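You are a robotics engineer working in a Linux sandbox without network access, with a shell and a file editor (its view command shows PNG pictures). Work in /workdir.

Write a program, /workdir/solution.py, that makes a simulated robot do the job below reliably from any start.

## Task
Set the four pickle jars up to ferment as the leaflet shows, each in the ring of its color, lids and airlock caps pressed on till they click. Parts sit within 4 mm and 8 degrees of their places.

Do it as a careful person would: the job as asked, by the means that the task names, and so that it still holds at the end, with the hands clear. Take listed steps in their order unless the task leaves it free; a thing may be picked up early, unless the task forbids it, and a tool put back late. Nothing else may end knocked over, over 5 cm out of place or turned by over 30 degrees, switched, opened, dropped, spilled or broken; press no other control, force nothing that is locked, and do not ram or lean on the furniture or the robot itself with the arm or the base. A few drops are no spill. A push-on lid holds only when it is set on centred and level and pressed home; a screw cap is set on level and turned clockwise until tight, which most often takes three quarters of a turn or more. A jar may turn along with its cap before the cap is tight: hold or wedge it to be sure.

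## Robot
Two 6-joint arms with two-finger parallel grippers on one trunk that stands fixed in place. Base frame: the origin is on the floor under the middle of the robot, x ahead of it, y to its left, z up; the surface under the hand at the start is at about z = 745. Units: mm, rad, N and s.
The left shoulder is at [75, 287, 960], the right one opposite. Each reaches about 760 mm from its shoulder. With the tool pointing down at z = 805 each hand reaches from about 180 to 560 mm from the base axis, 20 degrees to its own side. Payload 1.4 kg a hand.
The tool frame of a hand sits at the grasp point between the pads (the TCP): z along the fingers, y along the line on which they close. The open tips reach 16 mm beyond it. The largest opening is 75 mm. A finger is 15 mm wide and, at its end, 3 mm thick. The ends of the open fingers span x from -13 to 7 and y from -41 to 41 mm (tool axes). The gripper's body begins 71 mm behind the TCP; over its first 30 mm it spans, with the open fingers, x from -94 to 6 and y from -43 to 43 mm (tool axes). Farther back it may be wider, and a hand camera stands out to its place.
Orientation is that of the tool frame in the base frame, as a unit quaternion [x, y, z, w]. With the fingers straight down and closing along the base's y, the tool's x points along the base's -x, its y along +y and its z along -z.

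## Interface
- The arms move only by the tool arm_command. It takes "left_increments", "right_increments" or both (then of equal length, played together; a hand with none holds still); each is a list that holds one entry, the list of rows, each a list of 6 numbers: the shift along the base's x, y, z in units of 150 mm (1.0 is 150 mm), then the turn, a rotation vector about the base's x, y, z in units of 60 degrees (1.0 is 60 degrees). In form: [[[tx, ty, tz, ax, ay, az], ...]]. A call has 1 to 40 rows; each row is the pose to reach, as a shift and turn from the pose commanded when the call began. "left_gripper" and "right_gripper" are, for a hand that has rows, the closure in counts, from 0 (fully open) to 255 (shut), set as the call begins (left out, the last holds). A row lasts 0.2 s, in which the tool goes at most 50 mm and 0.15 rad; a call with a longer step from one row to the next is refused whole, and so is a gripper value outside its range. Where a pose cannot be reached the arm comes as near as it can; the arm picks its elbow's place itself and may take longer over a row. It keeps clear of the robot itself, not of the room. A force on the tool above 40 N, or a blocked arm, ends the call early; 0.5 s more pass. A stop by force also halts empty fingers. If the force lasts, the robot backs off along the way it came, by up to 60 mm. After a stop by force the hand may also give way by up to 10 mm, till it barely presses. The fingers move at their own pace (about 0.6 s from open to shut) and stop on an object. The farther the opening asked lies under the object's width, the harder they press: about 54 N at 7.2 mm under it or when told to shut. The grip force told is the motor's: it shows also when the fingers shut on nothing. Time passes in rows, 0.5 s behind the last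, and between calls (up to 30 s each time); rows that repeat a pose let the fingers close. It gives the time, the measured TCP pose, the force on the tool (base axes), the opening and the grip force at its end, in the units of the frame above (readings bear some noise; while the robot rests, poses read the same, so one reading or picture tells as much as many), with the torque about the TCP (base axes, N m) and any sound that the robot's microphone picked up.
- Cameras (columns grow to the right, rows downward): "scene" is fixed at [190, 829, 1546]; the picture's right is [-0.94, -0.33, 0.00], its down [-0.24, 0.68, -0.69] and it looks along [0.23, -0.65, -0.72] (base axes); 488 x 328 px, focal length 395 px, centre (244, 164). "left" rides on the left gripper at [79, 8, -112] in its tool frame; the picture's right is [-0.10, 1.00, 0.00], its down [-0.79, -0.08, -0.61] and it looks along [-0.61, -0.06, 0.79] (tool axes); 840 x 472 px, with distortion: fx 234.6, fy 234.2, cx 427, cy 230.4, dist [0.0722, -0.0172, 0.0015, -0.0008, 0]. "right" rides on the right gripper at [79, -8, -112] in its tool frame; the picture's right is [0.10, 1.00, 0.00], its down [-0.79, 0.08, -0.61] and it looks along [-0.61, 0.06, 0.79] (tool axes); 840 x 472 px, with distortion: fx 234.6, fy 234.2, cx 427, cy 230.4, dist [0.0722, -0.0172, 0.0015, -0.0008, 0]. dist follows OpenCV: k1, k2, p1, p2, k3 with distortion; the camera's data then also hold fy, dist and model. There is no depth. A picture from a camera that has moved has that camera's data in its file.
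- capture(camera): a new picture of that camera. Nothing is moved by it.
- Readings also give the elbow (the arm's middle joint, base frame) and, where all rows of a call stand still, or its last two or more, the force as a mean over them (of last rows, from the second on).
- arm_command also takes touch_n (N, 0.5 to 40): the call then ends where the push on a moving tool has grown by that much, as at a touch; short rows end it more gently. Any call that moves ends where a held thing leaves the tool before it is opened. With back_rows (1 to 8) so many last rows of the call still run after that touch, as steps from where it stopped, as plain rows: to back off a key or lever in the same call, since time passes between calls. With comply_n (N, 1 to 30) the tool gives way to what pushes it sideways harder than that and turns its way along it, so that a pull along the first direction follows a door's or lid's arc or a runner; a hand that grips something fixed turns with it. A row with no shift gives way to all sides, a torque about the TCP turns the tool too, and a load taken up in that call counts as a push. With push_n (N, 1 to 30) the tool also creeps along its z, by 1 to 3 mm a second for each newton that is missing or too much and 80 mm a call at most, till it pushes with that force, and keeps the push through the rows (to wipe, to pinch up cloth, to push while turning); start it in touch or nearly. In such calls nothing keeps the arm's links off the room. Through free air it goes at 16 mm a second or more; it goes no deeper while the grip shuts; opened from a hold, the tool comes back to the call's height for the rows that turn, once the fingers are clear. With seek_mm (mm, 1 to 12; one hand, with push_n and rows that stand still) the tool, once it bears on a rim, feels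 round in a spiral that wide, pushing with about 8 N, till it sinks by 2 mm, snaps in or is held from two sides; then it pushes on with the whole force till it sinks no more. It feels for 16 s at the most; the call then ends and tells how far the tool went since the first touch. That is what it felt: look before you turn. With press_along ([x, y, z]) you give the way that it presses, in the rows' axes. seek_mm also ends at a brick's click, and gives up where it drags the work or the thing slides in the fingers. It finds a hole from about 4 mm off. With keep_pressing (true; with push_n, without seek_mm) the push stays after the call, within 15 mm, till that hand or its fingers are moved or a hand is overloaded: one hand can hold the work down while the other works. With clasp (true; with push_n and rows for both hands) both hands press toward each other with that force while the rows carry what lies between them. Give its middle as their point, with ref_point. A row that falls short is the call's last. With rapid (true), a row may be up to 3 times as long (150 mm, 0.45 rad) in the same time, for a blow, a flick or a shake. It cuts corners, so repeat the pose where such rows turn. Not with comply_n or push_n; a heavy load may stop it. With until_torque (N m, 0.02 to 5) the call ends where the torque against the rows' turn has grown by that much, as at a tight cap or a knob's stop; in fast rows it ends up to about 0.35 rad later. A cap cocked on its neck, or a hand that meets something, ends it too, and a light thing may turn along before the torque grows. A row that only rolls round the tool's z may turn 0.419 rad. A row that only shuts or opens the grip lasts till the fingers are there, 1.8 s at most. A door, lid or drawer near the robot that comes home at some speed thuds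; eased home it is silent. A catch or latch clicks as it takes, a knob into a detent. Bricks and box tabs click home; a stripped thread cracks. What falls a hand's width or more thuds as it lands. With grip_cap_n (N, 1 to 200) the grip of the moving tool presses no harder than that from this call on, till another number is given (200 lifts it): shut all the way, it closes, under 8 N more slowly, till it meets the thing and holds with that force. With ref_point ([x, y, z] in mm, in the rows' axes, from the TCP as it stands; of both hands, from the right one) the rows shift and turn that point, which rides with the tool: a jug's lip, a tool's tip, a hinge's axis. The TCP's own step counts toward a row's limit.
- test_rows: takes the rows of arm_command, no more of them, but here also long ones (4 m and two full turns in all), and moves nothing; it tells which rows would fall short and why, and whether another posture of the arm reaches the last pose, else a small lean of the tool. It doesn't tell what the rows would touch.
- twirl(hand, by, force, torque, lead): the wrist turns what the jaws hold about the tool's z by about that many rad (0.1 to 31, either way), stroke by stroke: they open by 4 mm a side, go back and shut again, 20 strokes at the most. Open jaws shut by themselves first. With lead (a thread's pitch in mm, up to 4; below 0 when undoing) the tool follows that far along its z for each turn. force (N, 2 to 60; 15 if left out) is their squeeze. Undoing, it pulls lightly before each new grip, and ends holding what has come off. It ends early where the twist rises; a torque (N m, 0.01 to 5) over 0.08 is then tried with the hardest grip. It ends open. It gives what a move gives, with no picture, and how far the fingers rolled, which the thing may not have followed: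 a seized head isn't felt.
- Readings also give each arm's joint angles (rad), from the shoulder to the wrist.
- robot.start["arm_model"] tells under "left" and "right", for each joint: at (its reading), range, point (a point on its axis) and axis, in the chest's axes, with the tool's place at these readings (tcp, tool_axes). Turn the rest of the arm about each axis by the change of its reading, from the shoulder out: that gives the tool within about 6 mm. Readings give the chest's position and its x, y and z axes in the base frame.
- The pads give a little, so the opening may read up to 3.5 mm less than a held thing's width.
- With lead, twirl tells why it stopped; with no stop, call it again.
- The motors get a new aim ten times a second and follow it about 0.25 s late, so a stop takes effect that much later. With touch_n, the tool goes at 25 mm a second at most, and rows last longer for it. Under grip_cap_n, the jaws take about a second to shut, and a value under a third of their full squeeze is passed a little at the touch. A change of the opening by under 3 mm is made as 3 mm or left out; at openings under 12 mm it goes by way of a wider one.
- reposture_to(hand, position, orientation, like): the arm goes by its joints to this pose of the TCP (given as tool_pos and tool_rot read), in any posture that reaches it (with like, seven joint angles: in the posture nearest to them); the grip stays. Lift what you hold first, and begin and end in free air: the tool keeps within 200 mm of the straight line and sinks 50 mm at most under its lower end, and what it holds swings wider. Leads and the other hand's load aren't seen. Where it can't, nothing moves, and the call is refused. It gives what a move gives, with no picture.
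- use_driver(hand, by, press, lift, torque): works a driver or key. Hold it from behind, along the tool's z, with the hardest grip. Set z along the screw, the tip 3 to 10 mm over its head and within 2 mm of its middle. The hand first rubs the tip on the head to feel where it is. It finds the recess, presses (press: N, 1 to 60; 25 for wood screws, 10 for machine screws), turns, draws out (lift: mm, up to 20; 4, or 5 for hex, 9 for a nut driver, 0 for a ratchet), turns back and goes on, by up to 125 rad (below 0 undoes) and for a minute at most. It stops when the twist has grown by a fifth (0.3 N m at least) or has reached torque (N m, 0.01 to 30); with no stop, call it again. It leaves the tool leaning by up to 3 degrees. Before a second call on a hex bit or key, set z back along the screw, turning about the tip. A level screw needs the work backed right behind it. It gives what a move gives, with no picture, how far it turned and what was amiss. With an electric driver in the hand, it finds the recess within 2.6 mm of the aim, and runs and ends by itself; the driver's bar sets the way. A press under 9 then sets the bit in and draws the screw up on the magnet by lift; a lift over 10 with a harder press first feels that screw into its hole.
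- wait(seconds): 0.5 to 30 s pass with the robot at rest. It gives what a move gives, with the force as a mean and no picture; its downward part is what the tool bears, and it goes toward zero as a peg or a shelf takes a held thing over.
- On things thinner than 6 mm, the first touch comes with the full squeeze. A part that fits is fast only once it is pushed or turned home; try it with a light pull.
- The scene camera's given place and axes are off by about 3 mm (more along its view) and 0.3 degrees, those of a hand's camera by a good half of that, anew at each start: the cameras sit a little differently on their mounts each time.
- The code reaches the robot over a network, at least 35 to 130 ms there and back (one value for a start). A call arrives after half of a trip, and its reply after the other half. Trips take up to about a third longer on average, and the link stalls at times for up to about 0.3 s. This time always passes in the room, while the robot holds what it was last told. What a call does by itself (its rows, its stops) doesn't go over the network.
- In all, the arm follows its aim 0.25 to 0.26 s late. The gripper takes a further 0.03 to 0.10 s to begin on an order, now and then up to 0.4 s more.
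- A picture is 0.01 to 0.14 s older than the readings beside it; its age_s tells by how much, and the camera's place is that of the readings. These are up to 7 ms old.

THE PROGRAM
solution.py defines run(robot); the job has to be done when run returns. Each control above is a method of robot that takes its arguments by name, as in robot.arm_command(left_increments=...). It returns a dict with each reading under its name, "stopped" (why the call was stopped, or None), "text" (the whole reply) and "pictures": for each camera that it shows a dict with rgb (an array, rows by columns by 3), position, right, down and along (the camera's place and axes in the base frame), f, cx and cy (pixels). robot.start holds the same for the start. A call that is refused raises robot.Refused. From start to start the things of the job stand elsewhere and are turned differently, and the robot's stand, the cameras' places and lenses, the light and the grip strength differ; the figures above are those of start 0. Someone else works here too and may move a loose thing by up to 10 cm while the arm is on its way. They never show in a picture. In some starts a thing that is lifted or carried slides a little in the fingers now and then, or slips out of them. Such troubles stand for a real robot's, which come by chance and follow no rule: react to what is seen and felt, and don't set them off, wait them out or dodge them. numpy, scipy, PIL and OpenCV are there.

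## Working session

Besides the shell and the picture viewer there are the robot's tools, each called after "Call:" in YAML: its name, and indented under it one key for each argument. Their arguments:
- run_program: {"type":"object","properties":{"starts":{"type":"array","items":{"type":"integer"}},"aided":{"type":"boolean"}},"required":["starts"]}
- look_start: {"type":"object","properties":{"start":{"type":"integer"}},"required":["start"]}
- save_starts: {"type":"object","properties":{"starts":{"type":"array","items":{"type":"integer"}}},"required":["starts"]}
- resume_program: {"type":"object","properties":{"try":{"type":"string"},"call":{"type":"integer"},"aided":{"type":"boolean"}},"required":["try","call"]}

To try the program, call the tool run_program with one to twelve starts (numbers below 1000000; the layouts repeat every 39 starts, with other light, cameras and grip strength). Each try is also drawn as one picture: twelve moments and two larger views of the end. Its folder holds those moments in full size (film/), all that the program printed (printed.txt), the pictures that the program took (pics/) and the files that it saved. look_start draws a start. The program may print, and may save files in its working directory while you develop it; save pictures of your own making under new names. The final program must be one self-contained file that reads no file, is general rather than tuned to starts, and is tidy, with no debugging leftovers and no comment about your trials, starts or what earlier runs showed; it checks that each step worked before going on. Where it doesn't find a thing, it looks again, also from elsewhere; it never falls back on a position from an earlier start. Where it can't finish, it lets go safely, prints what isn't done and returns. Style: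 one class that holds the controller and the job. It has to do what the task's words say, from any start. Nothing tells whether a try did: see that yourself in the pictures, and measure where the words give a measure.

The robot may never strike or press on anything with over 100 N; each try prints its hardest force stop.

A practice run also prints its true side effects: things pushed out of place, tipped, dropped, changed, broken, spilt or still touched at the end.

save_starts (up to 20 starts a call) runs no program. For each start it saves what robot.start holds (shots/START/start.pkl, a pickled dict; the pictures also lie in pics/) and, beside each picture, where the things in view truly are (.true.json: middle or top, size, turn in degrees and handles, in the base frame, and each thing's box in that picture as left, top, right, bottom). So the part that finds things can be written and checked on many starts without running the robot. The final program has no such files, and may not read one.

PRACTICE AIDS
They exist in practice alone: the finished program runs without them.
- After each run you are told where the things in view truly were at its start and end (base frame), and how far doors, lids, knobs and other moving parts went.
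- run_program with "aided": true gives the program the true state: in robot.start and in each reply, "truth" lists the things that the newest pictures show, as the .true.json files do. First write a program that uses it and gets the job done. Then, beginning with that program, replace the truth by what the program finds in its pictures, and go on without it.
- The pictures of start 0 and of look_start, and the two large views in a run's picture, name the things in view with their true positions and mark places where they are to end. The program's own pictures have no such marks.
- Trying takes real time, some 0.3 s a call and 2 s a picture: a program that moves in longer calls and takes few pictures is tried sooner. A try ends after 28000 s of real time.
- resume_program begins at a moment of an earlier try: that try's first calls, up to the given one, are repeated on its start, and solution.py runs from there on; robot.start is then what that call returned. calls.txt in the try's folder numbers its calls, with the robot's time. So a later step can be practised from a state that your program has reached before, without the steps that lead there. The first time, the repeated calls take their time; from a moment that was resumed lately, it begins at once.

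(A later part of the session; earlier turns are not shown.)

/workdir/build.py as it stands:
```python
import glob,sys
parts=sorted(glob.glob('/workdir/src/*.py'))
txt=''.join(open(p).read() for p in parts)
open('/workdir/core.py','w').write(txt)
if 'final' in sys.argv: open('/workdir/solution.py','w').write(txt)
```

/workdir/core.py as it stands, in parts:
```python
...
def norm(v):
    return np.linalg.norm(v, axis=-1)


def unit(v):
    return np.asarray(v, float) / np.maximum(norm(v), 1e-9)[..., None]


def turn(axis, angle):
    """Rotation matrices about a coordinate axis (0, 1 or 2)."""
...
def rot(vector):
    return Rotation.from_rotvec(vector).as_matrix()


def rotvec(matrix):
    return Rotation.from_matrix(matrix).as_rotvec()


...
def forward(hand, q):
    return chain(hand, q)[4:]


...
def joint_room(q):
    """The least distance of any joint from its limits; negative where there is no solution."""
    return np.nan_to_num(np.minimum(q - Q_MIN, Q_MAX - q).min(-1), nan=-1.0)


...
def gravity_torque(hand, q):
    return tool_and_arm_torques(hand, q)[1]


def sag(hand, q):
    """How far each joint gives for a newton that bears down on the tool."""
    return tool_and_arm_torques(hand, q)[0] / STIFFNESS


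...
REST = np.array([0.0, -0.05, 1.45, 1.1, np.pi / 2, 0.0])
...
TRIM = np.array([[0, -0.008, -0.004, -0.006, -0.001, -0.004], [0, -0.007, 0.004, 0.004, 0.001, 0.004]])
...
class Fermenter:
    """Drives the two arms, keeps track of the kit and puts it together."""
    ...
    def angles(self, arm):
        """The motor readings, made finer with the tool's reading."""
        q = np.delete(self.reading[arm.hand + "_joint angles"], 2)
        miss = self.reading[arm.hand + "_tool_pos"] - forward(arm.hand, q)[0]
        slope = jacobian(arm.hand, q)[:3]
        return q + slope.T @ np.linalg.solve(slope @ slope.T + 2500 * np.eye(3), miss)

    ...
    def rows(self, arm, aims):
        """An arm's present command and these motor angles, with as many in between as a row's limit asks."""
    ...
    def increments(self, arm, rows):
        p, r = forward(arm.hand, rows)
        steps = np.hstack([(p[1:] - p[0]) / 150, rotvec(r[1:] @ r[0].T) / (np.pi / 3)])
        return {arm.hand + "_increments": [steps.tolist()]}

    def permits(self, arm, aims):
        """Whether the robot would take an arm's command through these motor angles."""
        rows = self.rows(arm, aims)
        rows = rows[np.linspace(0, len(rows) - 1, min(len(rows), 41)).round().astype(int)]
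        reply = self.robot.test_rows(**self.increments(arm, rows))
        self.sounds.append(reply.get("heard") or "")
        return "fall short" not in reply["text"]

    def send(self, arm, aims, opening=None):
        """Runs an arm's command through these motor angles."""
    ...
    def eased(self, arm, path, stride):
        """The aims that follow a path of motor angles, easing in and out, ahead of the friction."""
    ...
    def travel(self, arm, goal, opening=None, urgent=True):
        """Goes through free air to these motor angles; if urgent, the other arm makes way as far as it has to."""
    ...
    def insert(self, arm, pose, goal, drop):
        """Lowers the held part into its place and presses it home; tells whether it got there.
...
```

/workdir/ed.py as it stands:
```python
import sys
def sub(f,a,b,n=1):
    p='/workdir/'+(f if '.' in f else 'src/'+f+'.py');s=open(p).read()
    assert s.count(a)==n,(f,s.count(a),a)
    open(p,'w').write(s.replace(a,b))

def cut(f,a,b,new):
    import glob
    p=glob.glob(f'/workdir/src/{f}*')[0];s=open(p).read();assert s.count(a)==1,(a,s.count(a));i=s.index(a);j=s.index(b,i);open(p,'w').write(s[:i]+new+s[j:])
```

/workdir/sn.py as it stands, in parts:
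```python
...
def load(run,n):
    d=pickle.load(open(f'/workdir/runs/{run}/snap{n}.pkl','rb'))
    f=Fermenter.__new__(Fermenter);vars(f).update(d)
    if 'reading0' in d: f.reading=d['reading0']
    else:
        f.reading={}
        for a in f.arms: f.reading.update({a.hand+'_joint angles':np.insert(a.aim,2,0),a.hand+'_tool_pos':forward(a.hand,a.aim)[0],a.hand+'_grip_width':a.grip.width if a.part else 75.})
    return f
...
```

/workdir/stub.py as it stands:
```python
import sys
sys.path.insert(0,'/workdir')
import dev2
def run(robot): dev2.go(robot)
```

```bash
cd /workdir && cat src/20_calib* | sed -n 1,90p; cat st.py; python3 st.py runs/037_start* runs/035_start* runs/034_start*
```

```text
# ------------------------------------------------------------------------------- calibration
# An arm's error model holds, in this order: the joints' zero offsets, their sag under gravity,
# and the shift and turn of the camera on its mount and of the arm on its stand.

STIFFNESS = np.array([80.0, 80.0, 80.0, 10.0, 10.0, 10.0])
BACKLASH = np.array([0.0024, 0.0014, 0.0007, 0.001, 0.0022, 0.0015])
ERROR_MEAN = np.r_[0, 0.003, 0.006, 0.005, 0, 0, 0, 0.0008, 0, 0.005, 0.015, 0,
                   -0.7, 0.3, -1.5, 0, 0, 0, 0, 0, -4, 0, -0.02, 0]
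ERROR_SPREAD = np.r_[0.018, 0.009, 0.011, 0.04, 0.03, 0.05, 1e-6, 0.0005, 0.0008, 0.003, 0.007, 1e-6,
                     1.5, 1.3, 1.8, 0.003, 0.003, 0.001, 1.2, 0.7, 2.5, 0.004, 0.009, 0.001]
NO_ERROR = 0 * ERROR_MEAN
VIEW_SPREAD = np.array([0.35] * 3 + [0.0012] * 3)


def tool_and_arm_torques(hand, q):
    """Rough torques (N m) on each joint from a newton that bears on the tool, and from the arm's own weight."""
    steps = np.asarray(q)[..., None, :] + np.vstack([np.zeros(6), 1e-4 * np.eye(6)])
    shoulder, elbow, knuckle, wrist, tool, r = chain(hand, steps)
    masses = 0.5 * shoulder + 1.2 * elbow + 0.7 * knuckle + 1.35 * wrist + 63 * r[..., 2]
    energy = np.array([tool, 9.81 * masses])[..., 2] / 1000
    return (energy[..., :1] - energy[..., 1:]) / 1e-4


def gravity_torque(hand, q):
    return tool_and_arm_torques(hand, q)[1]


def sag(hand, q):
    """How far each joint gives for a newton that bears down on the tool."""
    return tool_and_arm_torques(hand, q)[0] / STIFFNESS


def joint_error(hand, error, q, lag):
    return error[:6] + error[6:12] * gravity_torque(hand, q) - BACKLASH * np.tanh(lag / 0.005)


def true_chain(hand, error, q, lag=0.0):
    """Where the joints and the tool truly are when the motors read q and trail their command by lag."""
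    *points, r = chain(hand, q + joint_error(hand, error, q, lag))
    stand = rot(error[21:24])
    return *(arm_base(hand) + error[18:21] + (np.array(points) - arm_base(hand)) @ stand.T), stand @ r


def true_pose(hand, error, q, lag=0.0):
    return true_chain(hand, error, q, lag)[4:]


def motor_angles(hand, error, p, r):
    """The motor readings at which the tool truly has these poses."""
    stand = rot(error[21:24]).T
    q = inverse(hand, arm_base(hand) + apply(stand, p - arm_base(hand) - error[18:21]), stand @ r)
    return q - joint_error(hand, error, q - error[:6], 0.0)


def camera_pose(view, error):
    """A picture's true camera pose, from the pose that the readings gave for it."""
    p0, r0 = forward(view.hand, view.q)
    p, r = true_pose(view.hand, error, view.q, view.lag)
    return (p + r @ (r0.T @ (view.told[0] - p0) + error[12:15]),
            r @ rot(error[15:18]) @ r0.T @ view.told[1])


def feature_tracks(views):
    """Texture points seen in three or more views: view index, point index, image coordinates."""
    sift = cv2.SIFT_create(1500, contrastThreshold=0.015, enable_precise_upscale=True)
    places, looks = [], []
    for view in views:
        keys, look = sift.detectAndCompute(cv2.cvtColor(view.rgb, cv2.COLOR_RGB2GRAY), view.free)
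        places.append(unproject(view, [key.pt for key in keys]))
        looks.append(np.sqrt(look / look.sum(1, keepdims=True)))
    first = np.cumsum([0] + [len(p) for p in places])
    links = []
    for i, j in itertools.combinations(range(len(views)), 2):
        alike = looks[i] @ looks[j].T
        a, b = np.arange(len(alike)), alike.argmax(1)
        mutual, best = alike.argmax(0)[b] == a, alike[a, b]
        alike[a, b] = 0
        a = np.flatnonzero(mutual & (1 - best < 0.64 * (1 - alike.max(1))))
        if len(a) >= 20:
            inlier = cv2.findEssentialMat(places[i][a], places[j][b[a]], np.eye(3), cv2.USAC_MAGSAC,
                                          0.999, 1 / views[i].focal[0])[1]
            if inlier is not None and inlier.sum() >= 20:
                a = a[inlier[:, 0] > 0]
                links.append(np.c_[first[i] + a, first[j] + b[a]])
    links = np.vstack(links)
    graph = sparse.coo_matrix((np.ones(len(links)), links.T), (first[-1], first[-1]))
    track = sparse.csgraph.connected_components(graph, directed=False)[1]
    owner = np.repeat(np.arange(len(views)), np.diff(first))
    size = np.bincount(track)
    distinct = np.bincount(np.unique(np.c_[track, owner], axis=0)[:, 0])
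import sys,re,glob,collections
C=collections.defaultdict(list)
for f in sys.argv[1:]:
    kind=None
    for l in open(f+'/log.txt'):
        m=re.match(r'\d+ DELIVER (\w+)',l)
        if m: kind=m[1];C[kind].append('')
        elif kind and l.startswith('    load'): C[kind][-1]+='.'
        elif kind and l.startswith('    pressed'): C[kind][-1]+='+' if 'True' in l else 'X'
for k,v in C.items(): print(k,' '.join(v))
jar ....+ ...+ ...+ ....+ ....+ ....+ ....+ .....+ ....+ ....+ .............. .......+ ...+ ...+ ....+ ...+ ...+ ....+ ....+ ...+ ......+ ....+ .....+ ..+ ....+ .....+ .....+ .....+ . . ...X...+ ....+ ...+ ..+   ...+ ....+ ....+ ...+ ...+ ...+ ...+ ...+ ..+ ...+ ....+ ....+ ..+  .....+ .....+ ...+ ...+ .....X....X....+ ...X......+ ....+ .....+ .....+ .....+ ....+ ....+ ....X..+ .....+ .....+ ....+ ......+ ....+ ..+ ...+ ......+ ....+ ...+ ....+ ....+ ....+ ...+ ....X..+ ......X..+ ......+ ...+ ....+ .....+ .....X..+ ....+ ....+ ...+ ...+ ....+ ..+ .....+ ...+ .....X..X..+ ...+
weight ...+ ..+ ...+ ..+ ...+ ..+ ...+ ....+ ...+ ...+ ....+ ....+ ...+ ...+ ..+ ......+ ....+ ....+ ..+ .....+ ..+ ..+ ....+ ...+ ....+ ...+ ...+ ..+  ...+ ...+ ...+ ....+ ....+ ...+ ..+ ...+ .....+ ..+ ....+ ...+ ....+ ...+ ....+ ....+ ....+ .....+ ...+ ..+ ...+ ...+ ...+ .....+ ....+ ..+ ...+ ..+ ...+ ....X..+ ....X..+ ...X. ..+ ..+ .....+ ..+ .....+ ...+ ..+ ..+ ...+ ....+ ...+ ...+ ...X..+ ...+ ....+ ..X..+ ..+ ....+ ....+ ..+ ....X..+ ..+ ...+ ..+ ....+ ...+ ...+ ...+ ....+
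lid ..+ ....+ .....+ ..+ ...+ ....+ .....+ ...+ ..+ .....+ ..+ ..+ .....+ ...+ ...+ ...+ ...+ ..+ .....+ ..+ ...+ .....+ ....+ ....+ ......+ ...+ ...+ ....+ ...+ ..+ ..+ ..+ ....+ ..+ ....+ ..+ ..+ ..+ ...+ ..+ ....+ .....+ ..+ ....+ ......+ ..+ ...+ ..+ ..+ ...... ..+ ...+ ...+ ...+ ..+ ..+ ..+ ..+ ..+ ...+ ..+ ...+ ....+ .....+ ...+ ..+ ...+ ...+ ...+ ...+ ....+ ..+ ...+ ..+ ....+ ..+ ....+ ....+ ...X....+ ..+ ..+ ..+ ......+ ..+ ..+ ..+ ..+ .....+ ..+
airlock ......+ ....+ ...+ ..+ ...X..+ ...+ ...+  ...+ ..+ .....+ ....+ ...+ ...+ ...+ ..+ ..+ ...+ ....+ ....+ .....+ ...+ ...+ .....+  ....+ ...+ ...+ ...+ ....+ ..+ ...+ ...+ ...+ ..+ ..+ ...+ ...+ ....+ ......+ ...+ .....+ ....+ ...+ ...+ ....+ ..+ ....+ ..+ ..+ ....+ .....+ ...X...+ ... ..+ ..X..+ ..+ ...+ ....+ ...+ ..+ ...+ ..+ ...+ ..+ ...+ ...+ ...+ ...+ ...+ ....+ ..+ ..+ ....+ .. ...+ ..+ ...X..+ ...+ ..+ ...+ ..+ ..+ ....+ .....+ ..+ ..+ ....+ ..+ ....+ ...+ ....+
cap ...+ .....+ ..+ ....+ ...+ ..+ ..+ ...+ ...+ ..+ ..+ ....+ ...+ ....+ ..+ .....+ ..+ ...+ ...+ ..+ ...+ .....+ ...+ ...+ ...+ ..+ ....+ ...+ ...+ ...+ ...+ ..+ ....+ ...+ ...+ ...+ ...+ ...+ ....+ ....+ ....+ ..+ ...+ ...+ ..+ ..+ ...+ ..+ ...+ .....+ ...+ .....+ ...X..+ ..+ ..+ ...+ ...+ ...+ ...+ ..+ ...+ ..+ ...+ ..+ ...+ ..+ ..+ ....+ ...+ ..+ ...+ ..+ ...+ ...+ ...+ ..+ .....X..+ ..+ ..+ ...+ ..+ ..+ ..+ ...+ ..X..+ ...+ ..+ ..+
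```

```bash
cd /workdir && cat > /tmp/q.py <<'E'
import sys;sys.path.insert(0,'/workdir')
import pickle,numpy as np
from core import *
class Refused(Exception): pass
np.set_printoptions(precision=3,suppress=True,linewidth=200)
for n in (242,288,363):
    d=pickle.load(open(f'runs/037_start1046/snap{n}.pkl','rb'))
    a=d['arms'][1]
    print(n,'aim',a.aim,'sense',a.sense,'\n trim-TRIM',(a.trim-TRIM)*1000, '\n q',d['reading0']['right_joint angles'])
    print(' sag*2',2*sag('right',a.aim)*1000, 'room',joint_room(a.aim),'grav',gravity_torque('right',a.aim))
E
python3 /tmp/q.py
```

```text
242 aim [ 0.864  1.024  0.707  0.925  1.583 -0.736] sense [-1.  1.  1. -1. -1. -1.] 
 trim-TRIM [[ 0.474  0.     0.    -1.999  0.     4.353]
 [ 0.    -5.848 -5.924  0.     5.499  0.   ]] 
 q [0.855, 1.094, 0.0, 0.74, 0.93, 1.566, -0.745]
 sag*2 [ 0.    13.997  8.358 16.573 -5.577  2.819] room 0.25733454149878204 grav [ 0.    12.992  5.801  0.744 -0.006  0.   ]
288 aim [ 0.948  0.737  1.738  0.496  2.384 -1.674] sense [ 1  1  1 -1  1  1] 
 trim-TRIM [[  0.474   0.      0.      8.366   0.      4.353]
 [  2.195  -1.141 -13.119   0.     18.     -2.767]] 
 q [0.939, 0.726, 0.0, 1.738, 0.513, 2.311, -1.686]
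 sag*2 [  0.     10.18    5.746   6.227 -29.734   0.844] room 0.3850829331133039 grav [ 0.     9.89   4.236  0.239 -0.442  0.   ]
363 aim [ 0.941  0.636  1.686  0.633  2.362 -1.687] sense [ 1.  1. -1. -1.  1.  1.] 
 trim-TRIM [[ 0.474  0.     0.     1.756  0.     4.353]
 [ 3.009  0.198 -9.817  0.    18.    -1.702]] 
 q [0.941, 0.667, 0.0, 1.702, 0.625, 2.361, -1.684]
 sag*2 [  0.     10.29    6.367   6.936 -29.284   0.913] room 0.37230940101162413 grav [ 0.     9.69   4.687  0.263 -0.432  0.   ]
```

```bash
cd /workdir && cat > /tmp/e.py <<'E'
from ed import sub, cut
sub('10_geo','''def apply(matrix, vector):''','''def turns_along(rotations):
    """Rotation vectors from the first of these rotations to each later one, with no jump at half a turn."""
    turns = rotvec(rotations @ rotations[0].T)
    for last, present in zip(turns, turns[1:]):
        if norm(present - last) > np.pi:
            present -= 2 * np.pi * unit(present)
    return turns[1:]


def apply(matrix, vector):''')
sub('70_control','rotvec(r[1:] @ r[0].T) / (np.pi / 3)','turns_along(r) / (np.pi / 3)')
sub('70_control','''        arm.trim = np.clip(arm.trim, TRIM - 0.018, TRIM + 0.018)

''','''        arm.trim = np.clip(arm.trim, TRIM - 2 * TRIM_KEPT, TRIM + 2 * TRIM_KEPT)

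''')
sub('70_control','''        self.send(arm, self.eased(arm, path, stride), opening)
        if arm.adrift''','''        arm.trim = np.clip(arm.trim, TRIM - TRIM_KEPT, TRIM + TRIM_KEPT)
        self.send(arm, self.eased(arm, path, stride), opening)
        if arm.adrift''')
sub('70_control','''APPROACH, ENTRY = 22, 15
''','''TRIM_KEPT = 0.018  # so much of what was learned in one posture is taken along to the next
APPROACH, ENTRY = 22, 15
''')
E
PYTHONPATH=. python3 /tmp/e.py && python3 build.py && python3 - <<'E'
from core import *
q=np.linspace([-0.106, 0.963, 1.06, 0.571, 2.227, 0.842],[1.009, 0.722, 1.209, 1.156, 2.346, -1.661],41)
p,r=forward('right',q);t=turns_along(r)
print(norm(t).round(2));print(norm(np.diff(t,axis=0)).max(),np.abs(rot(t)@r[0]-r[1:]).max())
E
cat > solution.py <<'E'
import sys
sys.path.insert(0,'/workdir')
from core import *
def run(robot):
    f=Fermenter(robot);a=f.arms[1];np.set_printoptions(precision=3,suppress=True)
    f.travel(f.arms[0],REST);f.travel(a,REST)
    A=np.array([-0.3,0.1,1.6,1.0,1.57,1.7]);B=np.array([0.6,0.1,1.6,1.0,1.7,-1.7])
    for goal in (A,B,A):
        aims=f.eased(a,[f.angles(a),goal],42);rows=f.rows(a,aims);inc=np.array(f.increments(a,rows[:41])['right_increments'][0])
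        print(len(rows),'turn',norm(inc[:,3:]).max()*np.pi/3,'permits',f.permits(a,aims))
        f.send(a,aims);print(f.angles(a),f.reading['stopped'],f.reading['time_s'])
E
```

```text
[0.09 0.18 0.27 0.36 0.45 0.54 0.63 0.72 0.81 0.9  0.99 1.08 1.17 1.26
 1.36 1.45 1.54 1.63 1.72 1.81 1.9  1.99 2.08 2.17 2.26 2.35 2.44 2.53
 2.62 2.71 2.8  2.89 2.98 3.07 3.16 3.25 3.34 3.43 3.52 3.61]
0.09907367483037852 1.2212453270876722e-15
```

Call:
run_program:
  starts: [1033]
  aided: true

```text
start 1033: the program ran to its end; ended at 33 s after 12 calls; force stops 0; side effects: none; picture: runs/038_start1033/film.png
truly, at the start (base frame, mm): fermenting caddy middle [490.0, 50.0, 762.0], turned -90.0 degrees; cucumber pickle jar middle [570.0, 351.0, 804.0], turned -78.0 degrees; pickling weight middle [478.0, 328.0, 768.0], turned 136.0 degrees; airlock middle [631.0, -461.0, 760.0], turned 25.0 degrees; carrot pickle jar middle [453.0, 465.0, 804.0], turned -67.0 degrees; pickling weight middle [432.0, 201.0, 765.0], turned -30.0 degrees; airlock middle [482.0, -358.0, 785.0], turned -109.0 degrees; cabbage pickle jar middle [586.0, 476.0, 804.0], turned -115.0 degrees; pickling weight middle [352.0, 415.0, 768.0], turned -94.0 degrees; airlock middle [344.0, -267.0, 785.0], turned 11.0 degrees; lemon pickle jar middle [622.0, 255.0, 804.0], turned -167.0 degrees; pickling weight middle [360.0, 332.0, 768.0], turned -41.0 degrees; airlock middle [325.0, -321.0, 775.0], turned -156.0 degrees; fermenting lid middle [623.0, -123.0, 764.0], turned 146.0 degrees; airlock cap middle [331.0, -137.0, 761.0], turned -177.0 degrees; fermenting lid middle [560.0, -240.0, 768.0], turned -90.0 degrees
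truly, at the end (base frame, mm): fermenting caddy middle [490.0, 50.0, 762.0], turned -90.0 degrees; cucumber pickle jar middle [570.0, 351.0, 804.0], turned -78.0 degrees; pickling weight middle [478.0, 328.0, 768.0], turned 136.0 degrees; airlock middle [631.0, -461.0, 760.0], turned 25.0 degrees; carrot pickle jar middle [453.0, 465.0, 804.0], turned -67.0 degrees; pickling weight middle [432.0, 201.0, 765.0], turned -30.0 degrees; airlock middle [482.0, -358.0, 785.0], turned -109.0 degrees; cabbage pickle jar middle [586.0, 476.0, 804.0], turned -115.0 degrees; pickling weight middle [352.0, 415.0, 768.0], turned -94.0 degrees; airlock middle [344.0, -267.0, 785.0], turned 11.0 degrees; lemon pickle jar middle [622.0, 255.0, 804.0], turned -167.0 degrees; pickling weight middle [360.0, 332.0, 768.0], turned -41.0 degrees; airlock middle [325.0, -321.0, 775.0], turned -156.0 degrees; fermenting lid middle [623.0, -123.0, 764.0], turned 146.0 degrees; airlock cap middle [331.0, -137.0, 761.0], turned -177.0 degrees; fermenting lid middle [560.0, -240.0, 768.0], turned -90.0 degrees
25 turn 1.9903693396439952 permits True
[-0.299  0.106  1.6    0.997  1.567  1.696] None 11.6
47 turn 4.011329186052847 permits True
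[ 0.602  0.104  1.597  0.999  1.696 -1.693] None 22.2
47 turn 4.008703818838963 permits True
[-0.301  0.104  1.6    0.998  1.578  1.696] None 32.6
```

```bash
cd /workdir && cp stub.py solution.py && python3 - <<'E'
import glob,collections
L=collections.defaultdict(list);used=set()
for d in sorted(glob.glob('runs/0*')):
    n,k=d.split('/')[1].split('_start');k=int(k.split('_')[0]);used.add(k)
    if 30<=int(n)<=37: L[k%39].append(int(n))
print({k:L[k] for k in range(39)})
print(sorted(used))
E
```

```text
{0: [36], 1: [37], 2: [34, 35], 3: [34], 4: [34], 5: [], 6: [36], 7: [34], 8: [], 9: [30], 10: [31, 35, 37], 11: [30], 12: [30, 36], 13: [31, 35], 14: [33], 15: [30], 16: [30], 17: [30], 18: [], 19: [30, 36, 37, 37], 20: [34], 21: [31, 32, 33], 22: [34], 23: [33], 24: [31, 35], 25: [32, 36], 26: [33], 27: [], 28: [31, 34, 35, 36], 29: [31, 35], 30: [30, 35], 31: [32], 32: [33, 36, 37], 33: [33, 35], 34: [32, 33], 35: [32], 36: [32, 36, 37], 37: [32, 33], 38: [32, 34]}
[0, 1, 3, 4, 7, 14, 16, 18, 20, 22, 23, 25, 26, 27, 32, 33, 37, 38, 39, 40, 41, 42, 43, 44, 45, 46, 47, 48, 49, 50, 51, 52, 53, 54, 55, 56, 57, 58, 59, 60, 61, 62, 63, 64, 65, 66, 67, 68, 69, 70, 71, 72, 73, 74, 75, 76, 77, 92, 101, 104, 110, 111, 116, 131, 158, 159, 160, 163, 166, 169, 176, 178, 180, 184, 185, 186, 189, 194, 1000, 1003, 1007, 1011, 1014, 1020, 1026, 1033, 1046, 1054, 1063, 1072]
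```

Call:
run_program:
  starts: [1046,1072,1994,1997,2007,2016,2020,2024]
  aided: true

```text
start 1046: the program ran to its end; ended at 1431 s after 861 calls; force stops 0; side effects: none; picture: runs/039_start1046/film.png
truly, at the start (base frame, mm): fermenting caddy middle [485.0, 8.0, 762.0], turned -88.0 degrees; cucumber pickle jar middle [564.0, 299.0, 804.0], turned -86.0 degrees; pickling weight middle [405.0, 290.0, 768.0], turned -83.0 degrees; airlock middle [486.0, -440.0, 775.0], turned 26.0 degrees; carrot pickle jar middle [500.0, 433.0, 804.0], turned -171.0 degrees; pickling weight middle [318.0, 178.0, 764.0], turned 91.0 degrees; airlock middle [395.0, -401.0, 770.0], turned 31.0 degrees; cabbage pickle jar middle [588.0, 384.0, 804.0], turned -180.0 degrees; pickling weight middle [347.0, 422.0, 768.0], turned 84.0 degrees; airlock middle [413.0, -454.0, 775.0], turned 87.0 degrees; lemon pickle jar middle [483.0, 111.0, 792.0], turned -42.0 degrees; pickling weight middle [328.0, 330.0, 768.0], turned 116.0 degrees; airlock middle [546.0, -445.0, 775.0], turned 69.0 degrees; fermenting lid middle [581.0, -187.0, 768.0], turned -80.0 degrees; airlock cap middle [327.0, -151.0, 756.0], turned -94.0 degrees; fermenting lid middle [560.0, -290.0, 768.0], turned -90.0 degrees
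truly, at the end (base frame, mm): fermenting caddy middle [485.0, 9.0, 762.0], turned -88.0 degrees; cucumber pickle jar middle [534.0, 60.0, 809.0], turned -146.0 degrees; pickling weight middle [437.0, -42.0, 839.0], turned -121.0 degrees; airlock middle [534.0, 60.0, 886.0], turned 86.0 degrees; carrot pickle jar middle [537.0, -40.0, 809.0], turned 129.0 degrees; pickling weight middle [537.0, -39.0, 839.0], turned 48.0 degrees; airlock middle [438.0, -42.0, 886.0], turned 77.0 degrees; cabbage pickle jar middle [433.0, 56.0, 809.0], turned 141.0 degrees; pickling weight middle [535.0, 59.0, 839.0], turned 35.0 degrees; airlock middle [433.0, 56.0, 886.0], turned 165.0 degrees; lemon pickle jar middle [438.0, -43.0, 809.0], turned -18.0 degrees; pickling weight middle [433.0, 56.0, 839.0], turned 76.0 degrees; airlock middle [537.0, -40.0, 886.0], turned 120.0 degrees; fermenting lid middle [433.0, 56.0, 861.0], turned -41.0 degrees; airlock cap middle [534.0, 60.0, 913.0], turned -34.0 degrees; fermenting lid middle [534.0, 60.0, 861.0], turned -50.0 degrees
Setback: the jar does not show where it was
END [5, 5, 5, 5] calls 861 t 1430 cpu 144

start 1072: the program ran to its end; ended at 1279 s after 775 calls; force stops 0; side effects: none; picture: runs/039_start1072/film.png
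truly, at the start (base frame, mm): fermenting caddy middle [490.0, 50.0, 762.0], turned -90.0 degrees; cucumber pickle jar middle [570.0, 351.0, 804.0], turned -78.0 degrees; pickling weight middle [478.0, 328.0, 768.0], turned 136.0 degrees; airlock middle [631.0, -461.0, 760.0], turned 25.0 degrees; carrot pickle jar middle [453.0, 465.0, 804.0], turned -67.0 degrees; pickling weight middle [432.0, 201.0, 765.0], turned -30.0 degrees; airlock middle [482.0, -358.0, 785.0], turned -109.0 degrees; cabbage pickle jar middle [586.0, 476.0, 804.0], turned -115.0 degrees; pickling weight middle [352.0, 415.0, 768.0], turned -94.0 degrees; airlock middle [344.0, -267.0, 785.0], turned 11.0 degrees; lemon pickle jar middle [622.0, 255.0, 804.0], turned -167.0 degrees; pickling weight middle [360.0, 332.0, 768.0], turned -41.0 degrees; airlock middle [325.0, -321.0, 775.0], turned -156.0 degrees; fermenting lid middle [623.0, -123.0, 764.0], turned 146.0 degrees; airlock cap middle [331.0, -137.0, 761.0], turned -177.0 degrees; fermenting lid middle [560.0, -240.0, 768.0], turned -90.0 degrees
truly, at the end (base frame, mm): fermenting caddy middle [490.0, 50.0, 762.0], turned -90.0 degrees; cucumber pickle jar middle [540.0, 99.0, 809.0], turned -107.0 degrees; pickling weight middle [539.0, -1.0, 839.0], turned 106.0 degrees; airlock middle [440.0, 0.0, 886.0], turned -154.0 degrees; carrot pickle jar middle [540.0, 0.0, 809.0], turned -126.0 degrees; pickling weight middle [439.0, 99.0, 839.0], turned -126.0 degrees; airlock middle [540.0, 0.0, 886.0], turned -90.0 degrees; cabbage pickle jar middle [440.0, 100.0, 809.0], turned -165.0 degrees; pickling weight middle [539.0, 100.0, 839.0], turned -133.0 degrees; airlock middle [540.0, 99.0, 886.0], turned 52.0 degrees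; lemon pickle jar middle [440.0, 0.0, 809.0], turned 162.0 degrees; pickling weight middle [439.0, 0.0, 839.0], turned -82.0 degrees; airlock middle [440.0, 100.0, 886.0], turned -66.0 degrees; fermenting lid middle [440.0, 0.0, 861.0], turned 165.0 degrees; airlock cap middle [540.0, 99.0, 913.0], turned -127.0 degrees; fermenting lid middle [440.0, 100.0, 861.0], turned -51.0 degrees
END [5, 5, 5, 5] calls 775 t 1279 cpu 114

start 1994: the program ran to its end; ended at 1197 s after 743 calls; force stops 0; side effects: none; picture: runs/039_start1994/film.png
truly, at the start (base frame, mm): fermenting caddy middle [335.0, -9.0, 762.0], turned 20.0 degrees; cucumber pickle jar middle [474.0, 295.0, 804.0], turned 3.0 degrees; pickling weight middle [367.0, 265.0, 768.0], turned -11.0 degrees; airlock middle [411.0, -351.0, 770.0], turned 57.0 degrees; carrot pickle jar middle [371.0, 415.0, 804.0], turned -37.0 degrees; pickling weight middle [240.0, 185.0, 768.0], turned 81.0 degrees; airlock middle [352.0, -434.0, 775.0], turned -63.0 degrees; cabbage pickle jar middle [499.0, 446.0, 800.0], turned -64.0 degrees; pickling weight middle [237.0, 413.0, 768.0], turned -7.0 degrees; airlock middle [497.0, -446.0, 775.0], turned -103.0 degrees; lemon pickle jar middle [502.0, 197.0, 804.0], turned -127.0 degrees; pickling weight middle [288.0, 260.0, 768.0], turned 17.0 degrees; airlock middle [252.0, -453.0, 775.0], turned -101.0 degrees; fermenting lid middle [460.0, -200.0, 768.0], turned -90.0 degrees; airlock cap middle [238.0, -203.0, 761.0], turned 99.0 degrees; fermenting lid middle [460.0, -289.0, 768.0], turned -90.0 degrees
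truly, at the end (base frame, mm): fermenting caddy middle [335.0, -9.0, 762.0], turned 20.0 degrees; cucumber pickle jar middle [271.0, 21.0, 809.0], turned -47.0 degrees; pickling weight middle [304.0, -73.0, 839.0], turned -60.0 degrees; airlock middle [304.0, -72.0, 886.0], turned 55.0 degrees; carrot pickle jar middle [364.0, 56.0, 809.0], turned -97.0 degrees; pickling weight middle [399.0, -37.0, 839.0], turned 52.0 degrees; airlock middle [399.0, -38.0, 886.0], turned 8.0 degrees; cabbage pickle jar middle [305.0, -72.0, 809.0], turned -172.0 degrees; pickling weight middle [270.0, 21.0, 839.0], turned -126.0 degrees; airlock middle [364.0, 56.0, 886.0], turned -33.0 degrees; lemon pickle jar middle [398.0, -39.0, 809.0], turned -157.0 degrees; pickling weight middle [364.0, 56.0, 839.0], turned 7.0 degrees; airlock middle [270.0, 21.0, 886.0], turned 29.0 degrees; fermenting lid middle [398.0, -39.0, 861.0], turned -61.0 degrees; airlock cap middle [270.0, 21.0, 913.0], turned 89.0 degrees; fermenting lid middle [364.0, 56.0, 861.0], turned -40.0 degrees
END [5, 5, 5, 5] calls 743 t 1198 cpu 136

start 1997: the program ran to its end; ended at 1211 s after 733 calls; force stops 0; side effects: none; picture: runs/039_start1997/film.png
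truly, at the start (base frame, mm): fermenting caddy middle [392.0, 47.0, 762.0], turned -104.0 degrees; cucumber pickle jar middle [464.0, 350.0, 804.0], turned -77.0 degrees; pickling weight middle [366.0, 313.0, 768.0], turned -127.0 degrees; airlock middle [263.0, -367.0, 785.0], turned 100.0 degrees; carrot pickle jar middle [357.0, 392.0, 804.0], turned 13.0 degrees; pickling weight middle [354.0, 227.0, 768.0], turned 119.0 degrees; airlock middle [540.0, -383.0, 775.0], turned -35.0 degrees; cabbage pickle jar middle [460.0, 440.0, 804.0], turned -82.0 degrees; pickling weight middle [262.0, 403.0, 768.0], turned -103.0 degrees; airlock middle [335.0, -335.0, 787.0], turned -90.0 degrees; lemon pickle jar middle [537.0, 233.0, 801.0], turned 142.0 degrees; pickling weight middle [246.0, 287.0, 768.0], turned -12.0 degrees; airlock middle [290.0, -314.0, 785.0], turned -87.0 degrees; fermenting lid middle [460.0, -150.0, 768.0], turned -90.0 degrees; airlock cap middle [225.0, -120.0, 758.0], turned 127.0 degrees; fermenting lid middle [502.0, -239.0, 768.0], turned 54.0 degrees
truly, at the end (base frame, mm): fermenting caddy middle [393.0, 47.0, 762.0], turned -104.0 degrees; cucumber pickle jar middle [453.0, 83.0, 809.0], turned -78.0 degrees; pickling weight middle [428.0, -12.0, 839.0], turned -167.0 degrees; airlock middle [331.0, 11.0, 886.0], turned -140.0 degrees; carrot pickle jar middle [429.0, -13.0, 809.0], turned -47.0 degrees; pickling weight middle [454.0, 81.0, 839.0], turned 100.0 degrees; airlock middle [454.0, 83.0, 886.0], turned 25.0 degrees; cabbage pickle jar middle [356.0, 108.0, 809.0], turned -133.0 degrees; pickling weight middle [331.0, 10.0, 839.0], turned 138.0 degrees; airlock middle [356.0, 108.0, 886.0], turned 0.0 degrees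; lemon pickle jar middle [331.0, 11.0, 809.0], turned 91.0 degrees; pickling weight middle [354.0, 107.0, 839.0], turned 28.0 degrees; airlock middle [429.0, -13.0, 886.0], turned -98.0 degrees; fermenting lid middle [331.0, 11.0, 861.0], turned -61.0 degrees; airlock cap middle [331.0, 11.0, 913.0], turned 74.0 degrees; fermenting lid middle [356.0, 108.0, 861.0], turned 102.0 degrees
END [5, 5, 5, 5] calls 733 t 1211 cpu 144

start 2007: the program ran to its end; ended at 1149 s after 770 calls; force stops 0; side effects: none; picture: runs/039_start2007/film.png
truly, at the start (base frame, mm): fermenting caddy middle [463.0, 120.0, 762.0], turned -83.0 degrees; cucumber pickle jar middle [583.0, 387.0, 804.0], turned -134.0 degrees; pickling weight middle [453.0, 412.0, 768.0], turned 117.0 degrees; airlock middle [627.0, -348.0, 775.0], turned 170.0 degrees; carrot pickle jar middle [479.0, 495.0, 804.0], turned -102.0 degrees; pickling weight middle [531.0, 289.0, 768.0], turned 179.0 degrees; airlock middle [516.0, -332.0, 775.0], turned 25.0 degrees; cabbage pickle jar middle [569.0, 499.0, 804.0], turned -82.0 degrees; pickling weight middle [353.0, 510.0, 768.0], turned 5.0 degrees; airlock middle [392.0, -237.0, 785.0], turned -63.0 degrees; lemon pickle jar middle [378.0, 328.0, 804.0], turned 14.0 degrees; pickling weight middle [348.0, 404.0, 768.0], turned 8.0 degrees; airlock middle [352.0, -354.0, 775.0], turned 24.0 degrees; fermenting lid middle [587.0, -98.0, 768.0], turned 25.0 degrees; airlock cap middle [331.0, -83.0, 761.0], turned -144.0 degrees; fermenting lid middle [560.0, -190.0, 768.0], turned -90.0 degrees
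truly, at the end (base frame, mm): fermenting caddy middle [463.0, 120.0, 762.0], turned -83.0 degrees; cucumber pickle jar middle [703.0, 238.0, 775.0], turned 7.0 degrees; pickling weight middle [453.0, 411.0, 768.0], turned 117.0 degrees; airlock middle [627.0, -348.0, 775.0], turned 170.0 degrees; carrot pickle jar middle [519.0, 76.0, 809.0], turned -159.0 degrees; pickling weight middle [530.0, 289.0, 768.0], turned 179.0 degrees; airlock middle [516.0, -332.0, 775.0], turned 25.0 degrees; cabbage pickle jar middle [409.0, 164.0, 809.0], turned -122.0 degrees; pickling weight middle [353.0, 510.0, 768.0], turned 5.0 degrees; airlock middle [392.0, -237.0, 785.0], turned -63.0 degrees; lemon pickle jar middle [419.0, 65.0, 809.0], turned -8.0 degrees; pickling weight middle [348.0, 404.0, 768.0], turned 8.0 degrees; airlock middle [352.0, -354.0, 775.0], turned 24.0 degrees; fermenting lid middle [587.0, -98.0, 768.0], turned 25.0 degrees; airlock cap middle [331.0, -83.0, 761.0], turned -144.0 degrees; fermenting lid middle [560.0, -190.0, 768.0], turned -90.0 degrees
Setback: the jar has slipped out of the left hand
Setback: no jar is to be seen within reach
Setback: no jar is to be seen within reach
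Setback: no jar is to be seen within reach
Setback: no jar is to be seen within reach
Setback: no jar is to be seen within reach
Setback: no jar is to be seen within reach
Setback: no jar is to be seen within reach
Setback: no jar is to be seen within reach
Not done in the green ring: jar, weight, lid, airlock, cap
Not done in the orange ring: weight, lid, airlock, cap
Not done in the purple ring: weight, lid, airlock, cap
Not done in the yellow ring: weight, lid, airlock, cap
END [0, 1, 1, 1] calls 770 t 1149 cpu 211

start 2016: the program ran to its end; ended at 1296 s after 802 calls; force stops 0; side effects: none; picture: runs/039_start2016/film.png
truly, at the start (base frame, mm): fermenting caddy middle [506.0, 0.0, 762.0], turned -89.0 degrees; cucumber pickle jar middle [626.0, 278.0, 804.0], turned -8.0 degrees; pickling weight middle [519.0, 247.0, 768.0], turned 80.0 degrees; airlock middle [691.0, -399.0, 775.0], turned -37.0 degrees; carrot pickle jar middle [482.0, 368.0, 804.0], turned 79.0 degrees; pickling weight middle [375.0, 146.0, 766.0], turned -2.0 degrees; airlock middle [564.0, -351.0, 785.0], turned 102.0 degrees; cabbage pickle jar middle [632.0, 418.0, 801.0], turned 151.0 degrees; pickling weight middle [400.0, 423.0, 765.0], turned 142.0 degrees; airlock middle [423.0, -336.0, 785.0], turned 91.0 degrees; lemon pickle jar middle [651.0, 169.0, 804.0], turned -154.0 degrees; pickling weight middle [439.0, 276.0, 768.0], turned -93.0 degrees; airlock middle [646.0, -499.0, 760.0], turned -179.0 degrees; fermenting lid middle [628.0, -172.0, 768.0], turned 125.0 degrees; airlock cap middle [435.0, -150.0, 759.0], turned -140.0 degrees; fermenting lid middle [610.0, -290.0, 768.0], turned -90.0 degrees
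truly, at the end (base frame, mm): fermenting caddy middle [506.0, 0.0, 762.0], turned -89.0 degrees; cucumber pickle jar middle [556.0, 51.0, 809.0], turned -40.0 degrees; pickling weight middle [456.0, -52.0, 839.0], turned 51.0 degrees; airlock middle [455.0, 50.0, 886.0], turned 10.0 degrees; carrot pickle jar middle [557.0, -48.0, 809.0], turned 39.0 degrees; pickling weight middle [557.0, -47.0, 839.0], turned 12.0 degrees; airlock middle [557.0, -48.0, 886.0], turned 122.0 degrees; cabbage pickle jar middle [455.0, 50.0, 809.0], turned 89.0 degrees; pickling weight middle [454.0, 49.0, 839.0], turned 32.0 degrees; airlock middle [556.0, 52.0, 886.0], turned 130.0 degrees; lemon pickle jar middle [457.0, -50.0, 809.0], turned 176.0 degrees; pickling weight middle [557.0, 50.0, 839.0], turned -115.0 degrees; airlock middle [457.0, -50.0, 886.0], turned -157.0 degrees; fermenting lid middle [455.0, 50.0, 861.0], turned 153.0 degrees; airlock cap middle [457.0, -50.0, 913.0], turned 171.0 degrees; fermenting lid middle [457.0, -50.0, 861.0], turned -60.0 degrees
END [5, 5, 5, 5] calls 802 t 1296 cpu 120

start 2020: the program ran to its end; ended at 1341 s after 836 calls; force stops 0; side effects: none; picture: runs/039_start2020/film.png
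truly, at the start (base frame, mm): fermenting caddy middle [411.0, 48.0, 762.0], turned -87.0 degrees; cucumber pickle jar middle [529.0, 330.0, 804.0], turned 2.0 degrees; pickling weight middle [421.0, 345.0, 768.0], turned -88.0 degrees; airlock middle [554.0, -320.0, 785.0], turned -75.0 degrees; carrot pickle jar middle [432.0, 468.0, 804.0], turned -38.0 degrees; pickling weight middle [355.0, 225.0, 768.0], turned 149.0 degrees; airlock middle [489.0, -384.0, 775.0], turned -40.0 degrees; cabbage pickle jar middle [555.0, 461.0, 804.0], turned -63.0 degrees; pickling weight middle [274.0, 292.0, 765.0], turned -179.0 degrees; airlock middle [275.0, -276.0, 775.0], turned -114.0 degrees; lemon pickle jar middle [544.0, 218.0, 804.0], turned 135.0 degrees; pickling weight middle [290.0, 357.0, 768.0], turned 16.0 degrees; airlock middle [426.0, -337.0, 785.0], turned 14.0 degrees; fermenting lid middle [539.0, -112.0, 766.0], turned 14.0 degrees; airlock cap middle [290.0, -157.0, 761.0], turned -91.0 degrees; fermenting lid middle [554.0, -207.0, 768.0], turned 0.0 degrees
truly, at the end (base frame, mm): fermenting caddy middle [411.0, 48.0, 762.0], turned -87.0 degrees; cucumber pickle jar middle [458.0, 100.0, 809.0], turned -18.0 degrees; pickling weight middle [463.0, 1.0, 839.0], turned -140.0 degrees; airlock middle [358.0, 95.0, 886.0], turned -25.0 degrees; carrot pickle jar middle [464.0, 0.0, 809.0], turned -99.0 degrees; pickling weight middle [458.0, 100.0, 839.0], turned 130.0 degrees; airlock middle [464.0, 1.0, 886.0], turned 10.0 degrees; cabbage pickle jar middle [358.0, 96.0, 809.0], turned -113.0 degrees; airlock middle [458.0, 100.0, 886.0], turned -74.0 degrees; lemon pickle jar middle [364.0, -5.0, 809.0], turned 84.0 degrees; pickling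 weight middle [364.0, -4.0, 839.0], turned -63.0 degrees; airlock middle [364.0, -4.0, 886.0], turned 62.0 degrees; fermenting lid middle [364.0, -5.0, 861.0], turned 17.0 degrees; airlock cap middle [458.0, 100.0, 913.0], turned -61.0 degrees; fermenting lid middle [464.0, 0.0, 861.0], turned 25.0 degrees; airlock cap middle [464.0, 1.0, 913.0], turned -90.0 degrees
Setback: the jar has slipped out of the left hand
END [5, 5, 5, 5] calls 836 t 1341 cpu 160

start 2024: the program ran to its end; ended at 1248 s after 774 calls; force stops 0; side effects: none; picture: runs/039_start2024/film.png
truly, at the start (base frame, mm): fermenting caddy middle [490.0, 50.0, 762.0], turned -90.0 degrees; cucumber pickle jar middle [562.0, 340.0, 804.0], turned -80.0 degrees; pickling weight middle [472.0, 340.0, 768.0], turned -90.0 degrees; airlock middle [629.0, -344.0, 775.0], turned -81.0 degrees; carrot pickle jar middle [472.0, 430.0, 804.0], turned -105.0 degrees; pickling weight middle [493.0, 251.0, 768.0], turned 75.0 degrees; airlock middle [447.0, -383.0, 775.0], turned -4.0 degrees; cabbage pickle jar middle [631.0, 452.0, 800.0], turned 35.0 degrees; pickling weight middle [349.0, 431.0, 768.0], turned -161.0 degrees; airlock middle [384.0, -317.0, 785.0], turned 125.0 degrees; lemon pickle jar middle [572.0, 185.0, 800.0], turned -75.0 degrees; pickling weight middle [388.0, 320.0, 768.0], turned -42.0 degrees; airlock middle [483.0, -300.0, 785.0], turned 110.0 degrees; fermenting lid middle [547.0, -141.0, 768.0], turned -84.0 degrees; airlock cap middle [337.0, -146.0, 761.0], turned -17.0 degrees; fermenting lid middle [592.0, -232.0, 768.0], turned -15.0 degrees
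truly, at the end (base frame, mm): fermenting caddy middle [490.0, 50.0, 762.0], turned -90.0 degrees; cucumber pickle jar middle [539.0, 100.0, 809.0], turned -149.0 degrees; pickling weight middle [440.0, 1.0, 839.0], turned -129.0 degrees; airlock middle [541.0, 0.0, 886.0], turned -51.0 degrees; carrot pickle jar middle [541.0, 0.0, 809.0], turned -155.0 degrees; pickling weight middle [540.0, -1.0, 839.0], turned 54.0 degrees; airlock middle [441.0, 100.0, 886.0], turned 65.0 degrees; cabbage pickle jar middle [441.0, 100.0, 809.0], turned 0.0 degrees; pickling weight middle [441.0, 100.0, 839.0], turned 148.0 degrees; airlock middle [440.0, 0.0, 886.0], turned 144.0 degrees; lemon pickle jar middle [440.0, 0.0, 809.0], turned -35.0 degrees; pickling weight middle [539.0, 99.0, 839.0], turned -62.0 degrees; airlock middle [540.0, 99.0, 886.0], turned 139.0 degrees; fermenting lid middle [441.0, 100.0, 861.0], turned -56.0 degrees; airlock cap middle [540.0, 99.0, 913.0], turned 53.0 degrees; fermenting lid middle [440.0, 0.0, 861.0], turned 15.0 degrees
END [5, 5, 5, 5] calls 774 t 1248 cpu 121
```

```bash
cd /workdir; grep -n -B6 -A8 "slipped" runs/039_start2007/log.txt | cut -c1-330 | head -40; grep WORLD runs/039_start2007/log.txt | sed 's/[lcwa]([^)]*) *//g' | cut -c1-200; echo; grep -n -B6 -A12 "Setback.*slipped" runs/039_start2020/log.txt | sed 's/ [lcwa]([^)]*)//g' | cut -c1-250; grep -l "slipped" runs/0*/printed.txt
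```

```text
19-    sight 110 [-0.2 -0.2 -0.1] 0.1deg [59] hv [ 0.6 -0.4  0.9]
20-    down miss [-0.6 -2.1  0.5] F [0.5 1.  3.3] trim [ 0.5 -6.8 -1.9  2.1  5.   4.1] [ 1  1  1 -1  1  1]
21-    lift 115 [0. 0. 0.] 0.0deg [58] 58 1
22-    width 58.9 grip [-1.3  0.6  0.3]
23-115 DELIVER jar green left lean 21 drop 0 gap 14.0
24-    EXTRA 117 {'stopped': 'stopped in row 7 (left hand): the held thing left the tool; the commanded pose is now the measured one'}
25:!! Setback: the jar has slipped out of the left hand
26-117 SURVEY 
27-    sits 197 True [64] [ 0.  -0.2  1. ] 0.8deg
28-WORLD 197 n 19 caddy [462.  121.4 744.5] [0, 1, 0, 0] l(473,-60,768;1|69/82) l(468,-189,767;0|67/79) l(586,-97,768;0|66/79) l(558,-190,768;1|64/80) c(346,-162,761;1|92/80) c(329,-82,761;0|82/74) c(403,-127,761;0|88/79) c(440,-340,756;15|90/66) w(530,291,768;1|71/59) w(352,512,768;0|58/57) w(347,406,768;0|65/56) w(452,413,769;
29-197 FETCH jar left [377.2 329.1 804.5] tilt 1 lean 5 w60 h60 gap 14.0 t=294 cpu=81
30-    sight 201 [-0.3  0.4  0.3] 0.6deg [58] hv [1.2 0.2 1.4]
31-    down miss [-1.3 -0.7  0.6] F [ 0.9 -0.1  2.9] trim [ 0.  -7.4  3.3 -1.3  3.1  2.6] [ 1  1  1 -1  1  1]
32-    lift 206 [0. 0. 0.] 0.0deg [61] 61 1
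33-    width 58.5 grip [-2.2  0.  -0.4]
WORLD 74 n 20 caddy [462.  121.3 744.5] [0, 0, 0, 0] j(582,389,804;1|42/57) j(478,497,804;0|47/61) j(568,502,804;1|34/60) j(377,329,804;0|65/62) 
WORLD 197 n 19 caddy [462.  121.4 744.5] [0, 1, 0, 0] j(568,502,804;1|39/61) j(377,329,805;1|60/63) 
WORLD 340 n 19 caddy [462.4 121.3 744.2] [0, 1, 1, 1] 
WORLD 414 n 19 caddy [462.3 121.3 744. ] [0, 1, 1, 1] 
WORLD 485 n 19 caddy [462.3 121.3 743.8] [0, 1, 1, 1] 
WORLD 556 n 19 caddy [462.2 121.3 743.7] [0, 1, 1, 1] 
WORLD 630 n 19 caddy [462.3 121.5 743.6] [0, 1, 1, 1] 
WORLD 698 n 19 caddy [462.  121.3 743.6] [0, 1, 1, 1] 
WORLD 766 n 19 caddy [462.  121.3 743.5] [0, 1, 1, 1] 

31-    sight 135 [-0.2 -0.5  0.1] 1.0deg [56] hv [-0.2 -1.5  0.6]
32-    down miss [0.6 0.1 1. ] F [0.7 0.2 2.5] trim [ 0.5 -8.4 -3.   1.7  0.5 -4. ] [ 1  1  1 -1  1 -1]
33-    lift 140 [0. 0. 0.] 0.0deg [55] 55 1
34-    width 58.9 grip [ 0.6 -0.5  0.7]
35-140 DELIVER jar yellow left lean 13 drop 0 gap 12.8
36-    EXTRA 144 {'stopped': 'stopped in row 6 (left hand): the held thing left the tool; the commanded pose is now the measured one'}
37:!! Setback: the jar has slipped out of the left hand
38-144 SURVEY 
39-    sits 222 True [52] [-1.2  0.1  1. ] 0.2deg
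40-    sits 222 True [57] [-0.9 -0.5  0.9] 0.4deg
41-WORLD 222 n 20 caddy [411.3  45.  744.7] [1, 1, 0, 0] j(558,459,804;1|50/55) j(586,228,800;18|86/55)
42-222 FETCH jar left [586.2 228.1 799.7] tilt 18 lean 45 w60 h61 gap 14.0 t=337 cpu=72
43-    sight 226 [ 0.1 -0.6  0. ] 0.9deg [60] hv [0.9 1.  1.4]
44-    down miss [1.3 1.7 0.9] F [0.1 0.2 3.5] trim [ 1.1 -6.5 -3.5  3.8 -1.8  0.8] [ 1  1  1 -1  1  1]
45-    lift 231 [0. 0. 0.] 0.0deg [54] 54 1
46-    width 58.7 grip [ 1.  -1.9  0.2]
47-231 DELIVER jar yellow left lean 45 drop 0 gap 14.0
48-    load 237 [-1.   0.1  0.9] 0.8deg goal [-0.4 -0.2  0.2] off [-8.2  3.6 43.4] tilt 2.6 (61, 57, 64) ERR [-0.7 -0.7 -0.1] hv [0.9 1.  1.4]
49-    load 240 [-0.8  1.8  0.4] 0.4deg goal [-0.1  0.4  0.2] off [-4.7  4.5 24.8] tilt 1.3 (66, 60, 66) ERR [-0.6  0.4  0.3] hv [-3.1  2.2 -3.4]
runs/024_start53/printed.txt
runs/028_start71/printed.txt
runs/029_start41/printed.txt
runs/029_start42/printed.txt
runs/029_start45/printed.txt
runs/029_start47/printed.txt
runs/030_start51/printed.txt
runs/033_start101/printed.txt
runs/033_start60/printed.txt
runs/035_start166/printed.txt
runs/035_start169/printed.txt
runs/035_start185/printed.txt
runs/036_start1033/printed.txt
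runs/039_start2007/printed.txt
runs/039_start2020/printed.txt
```

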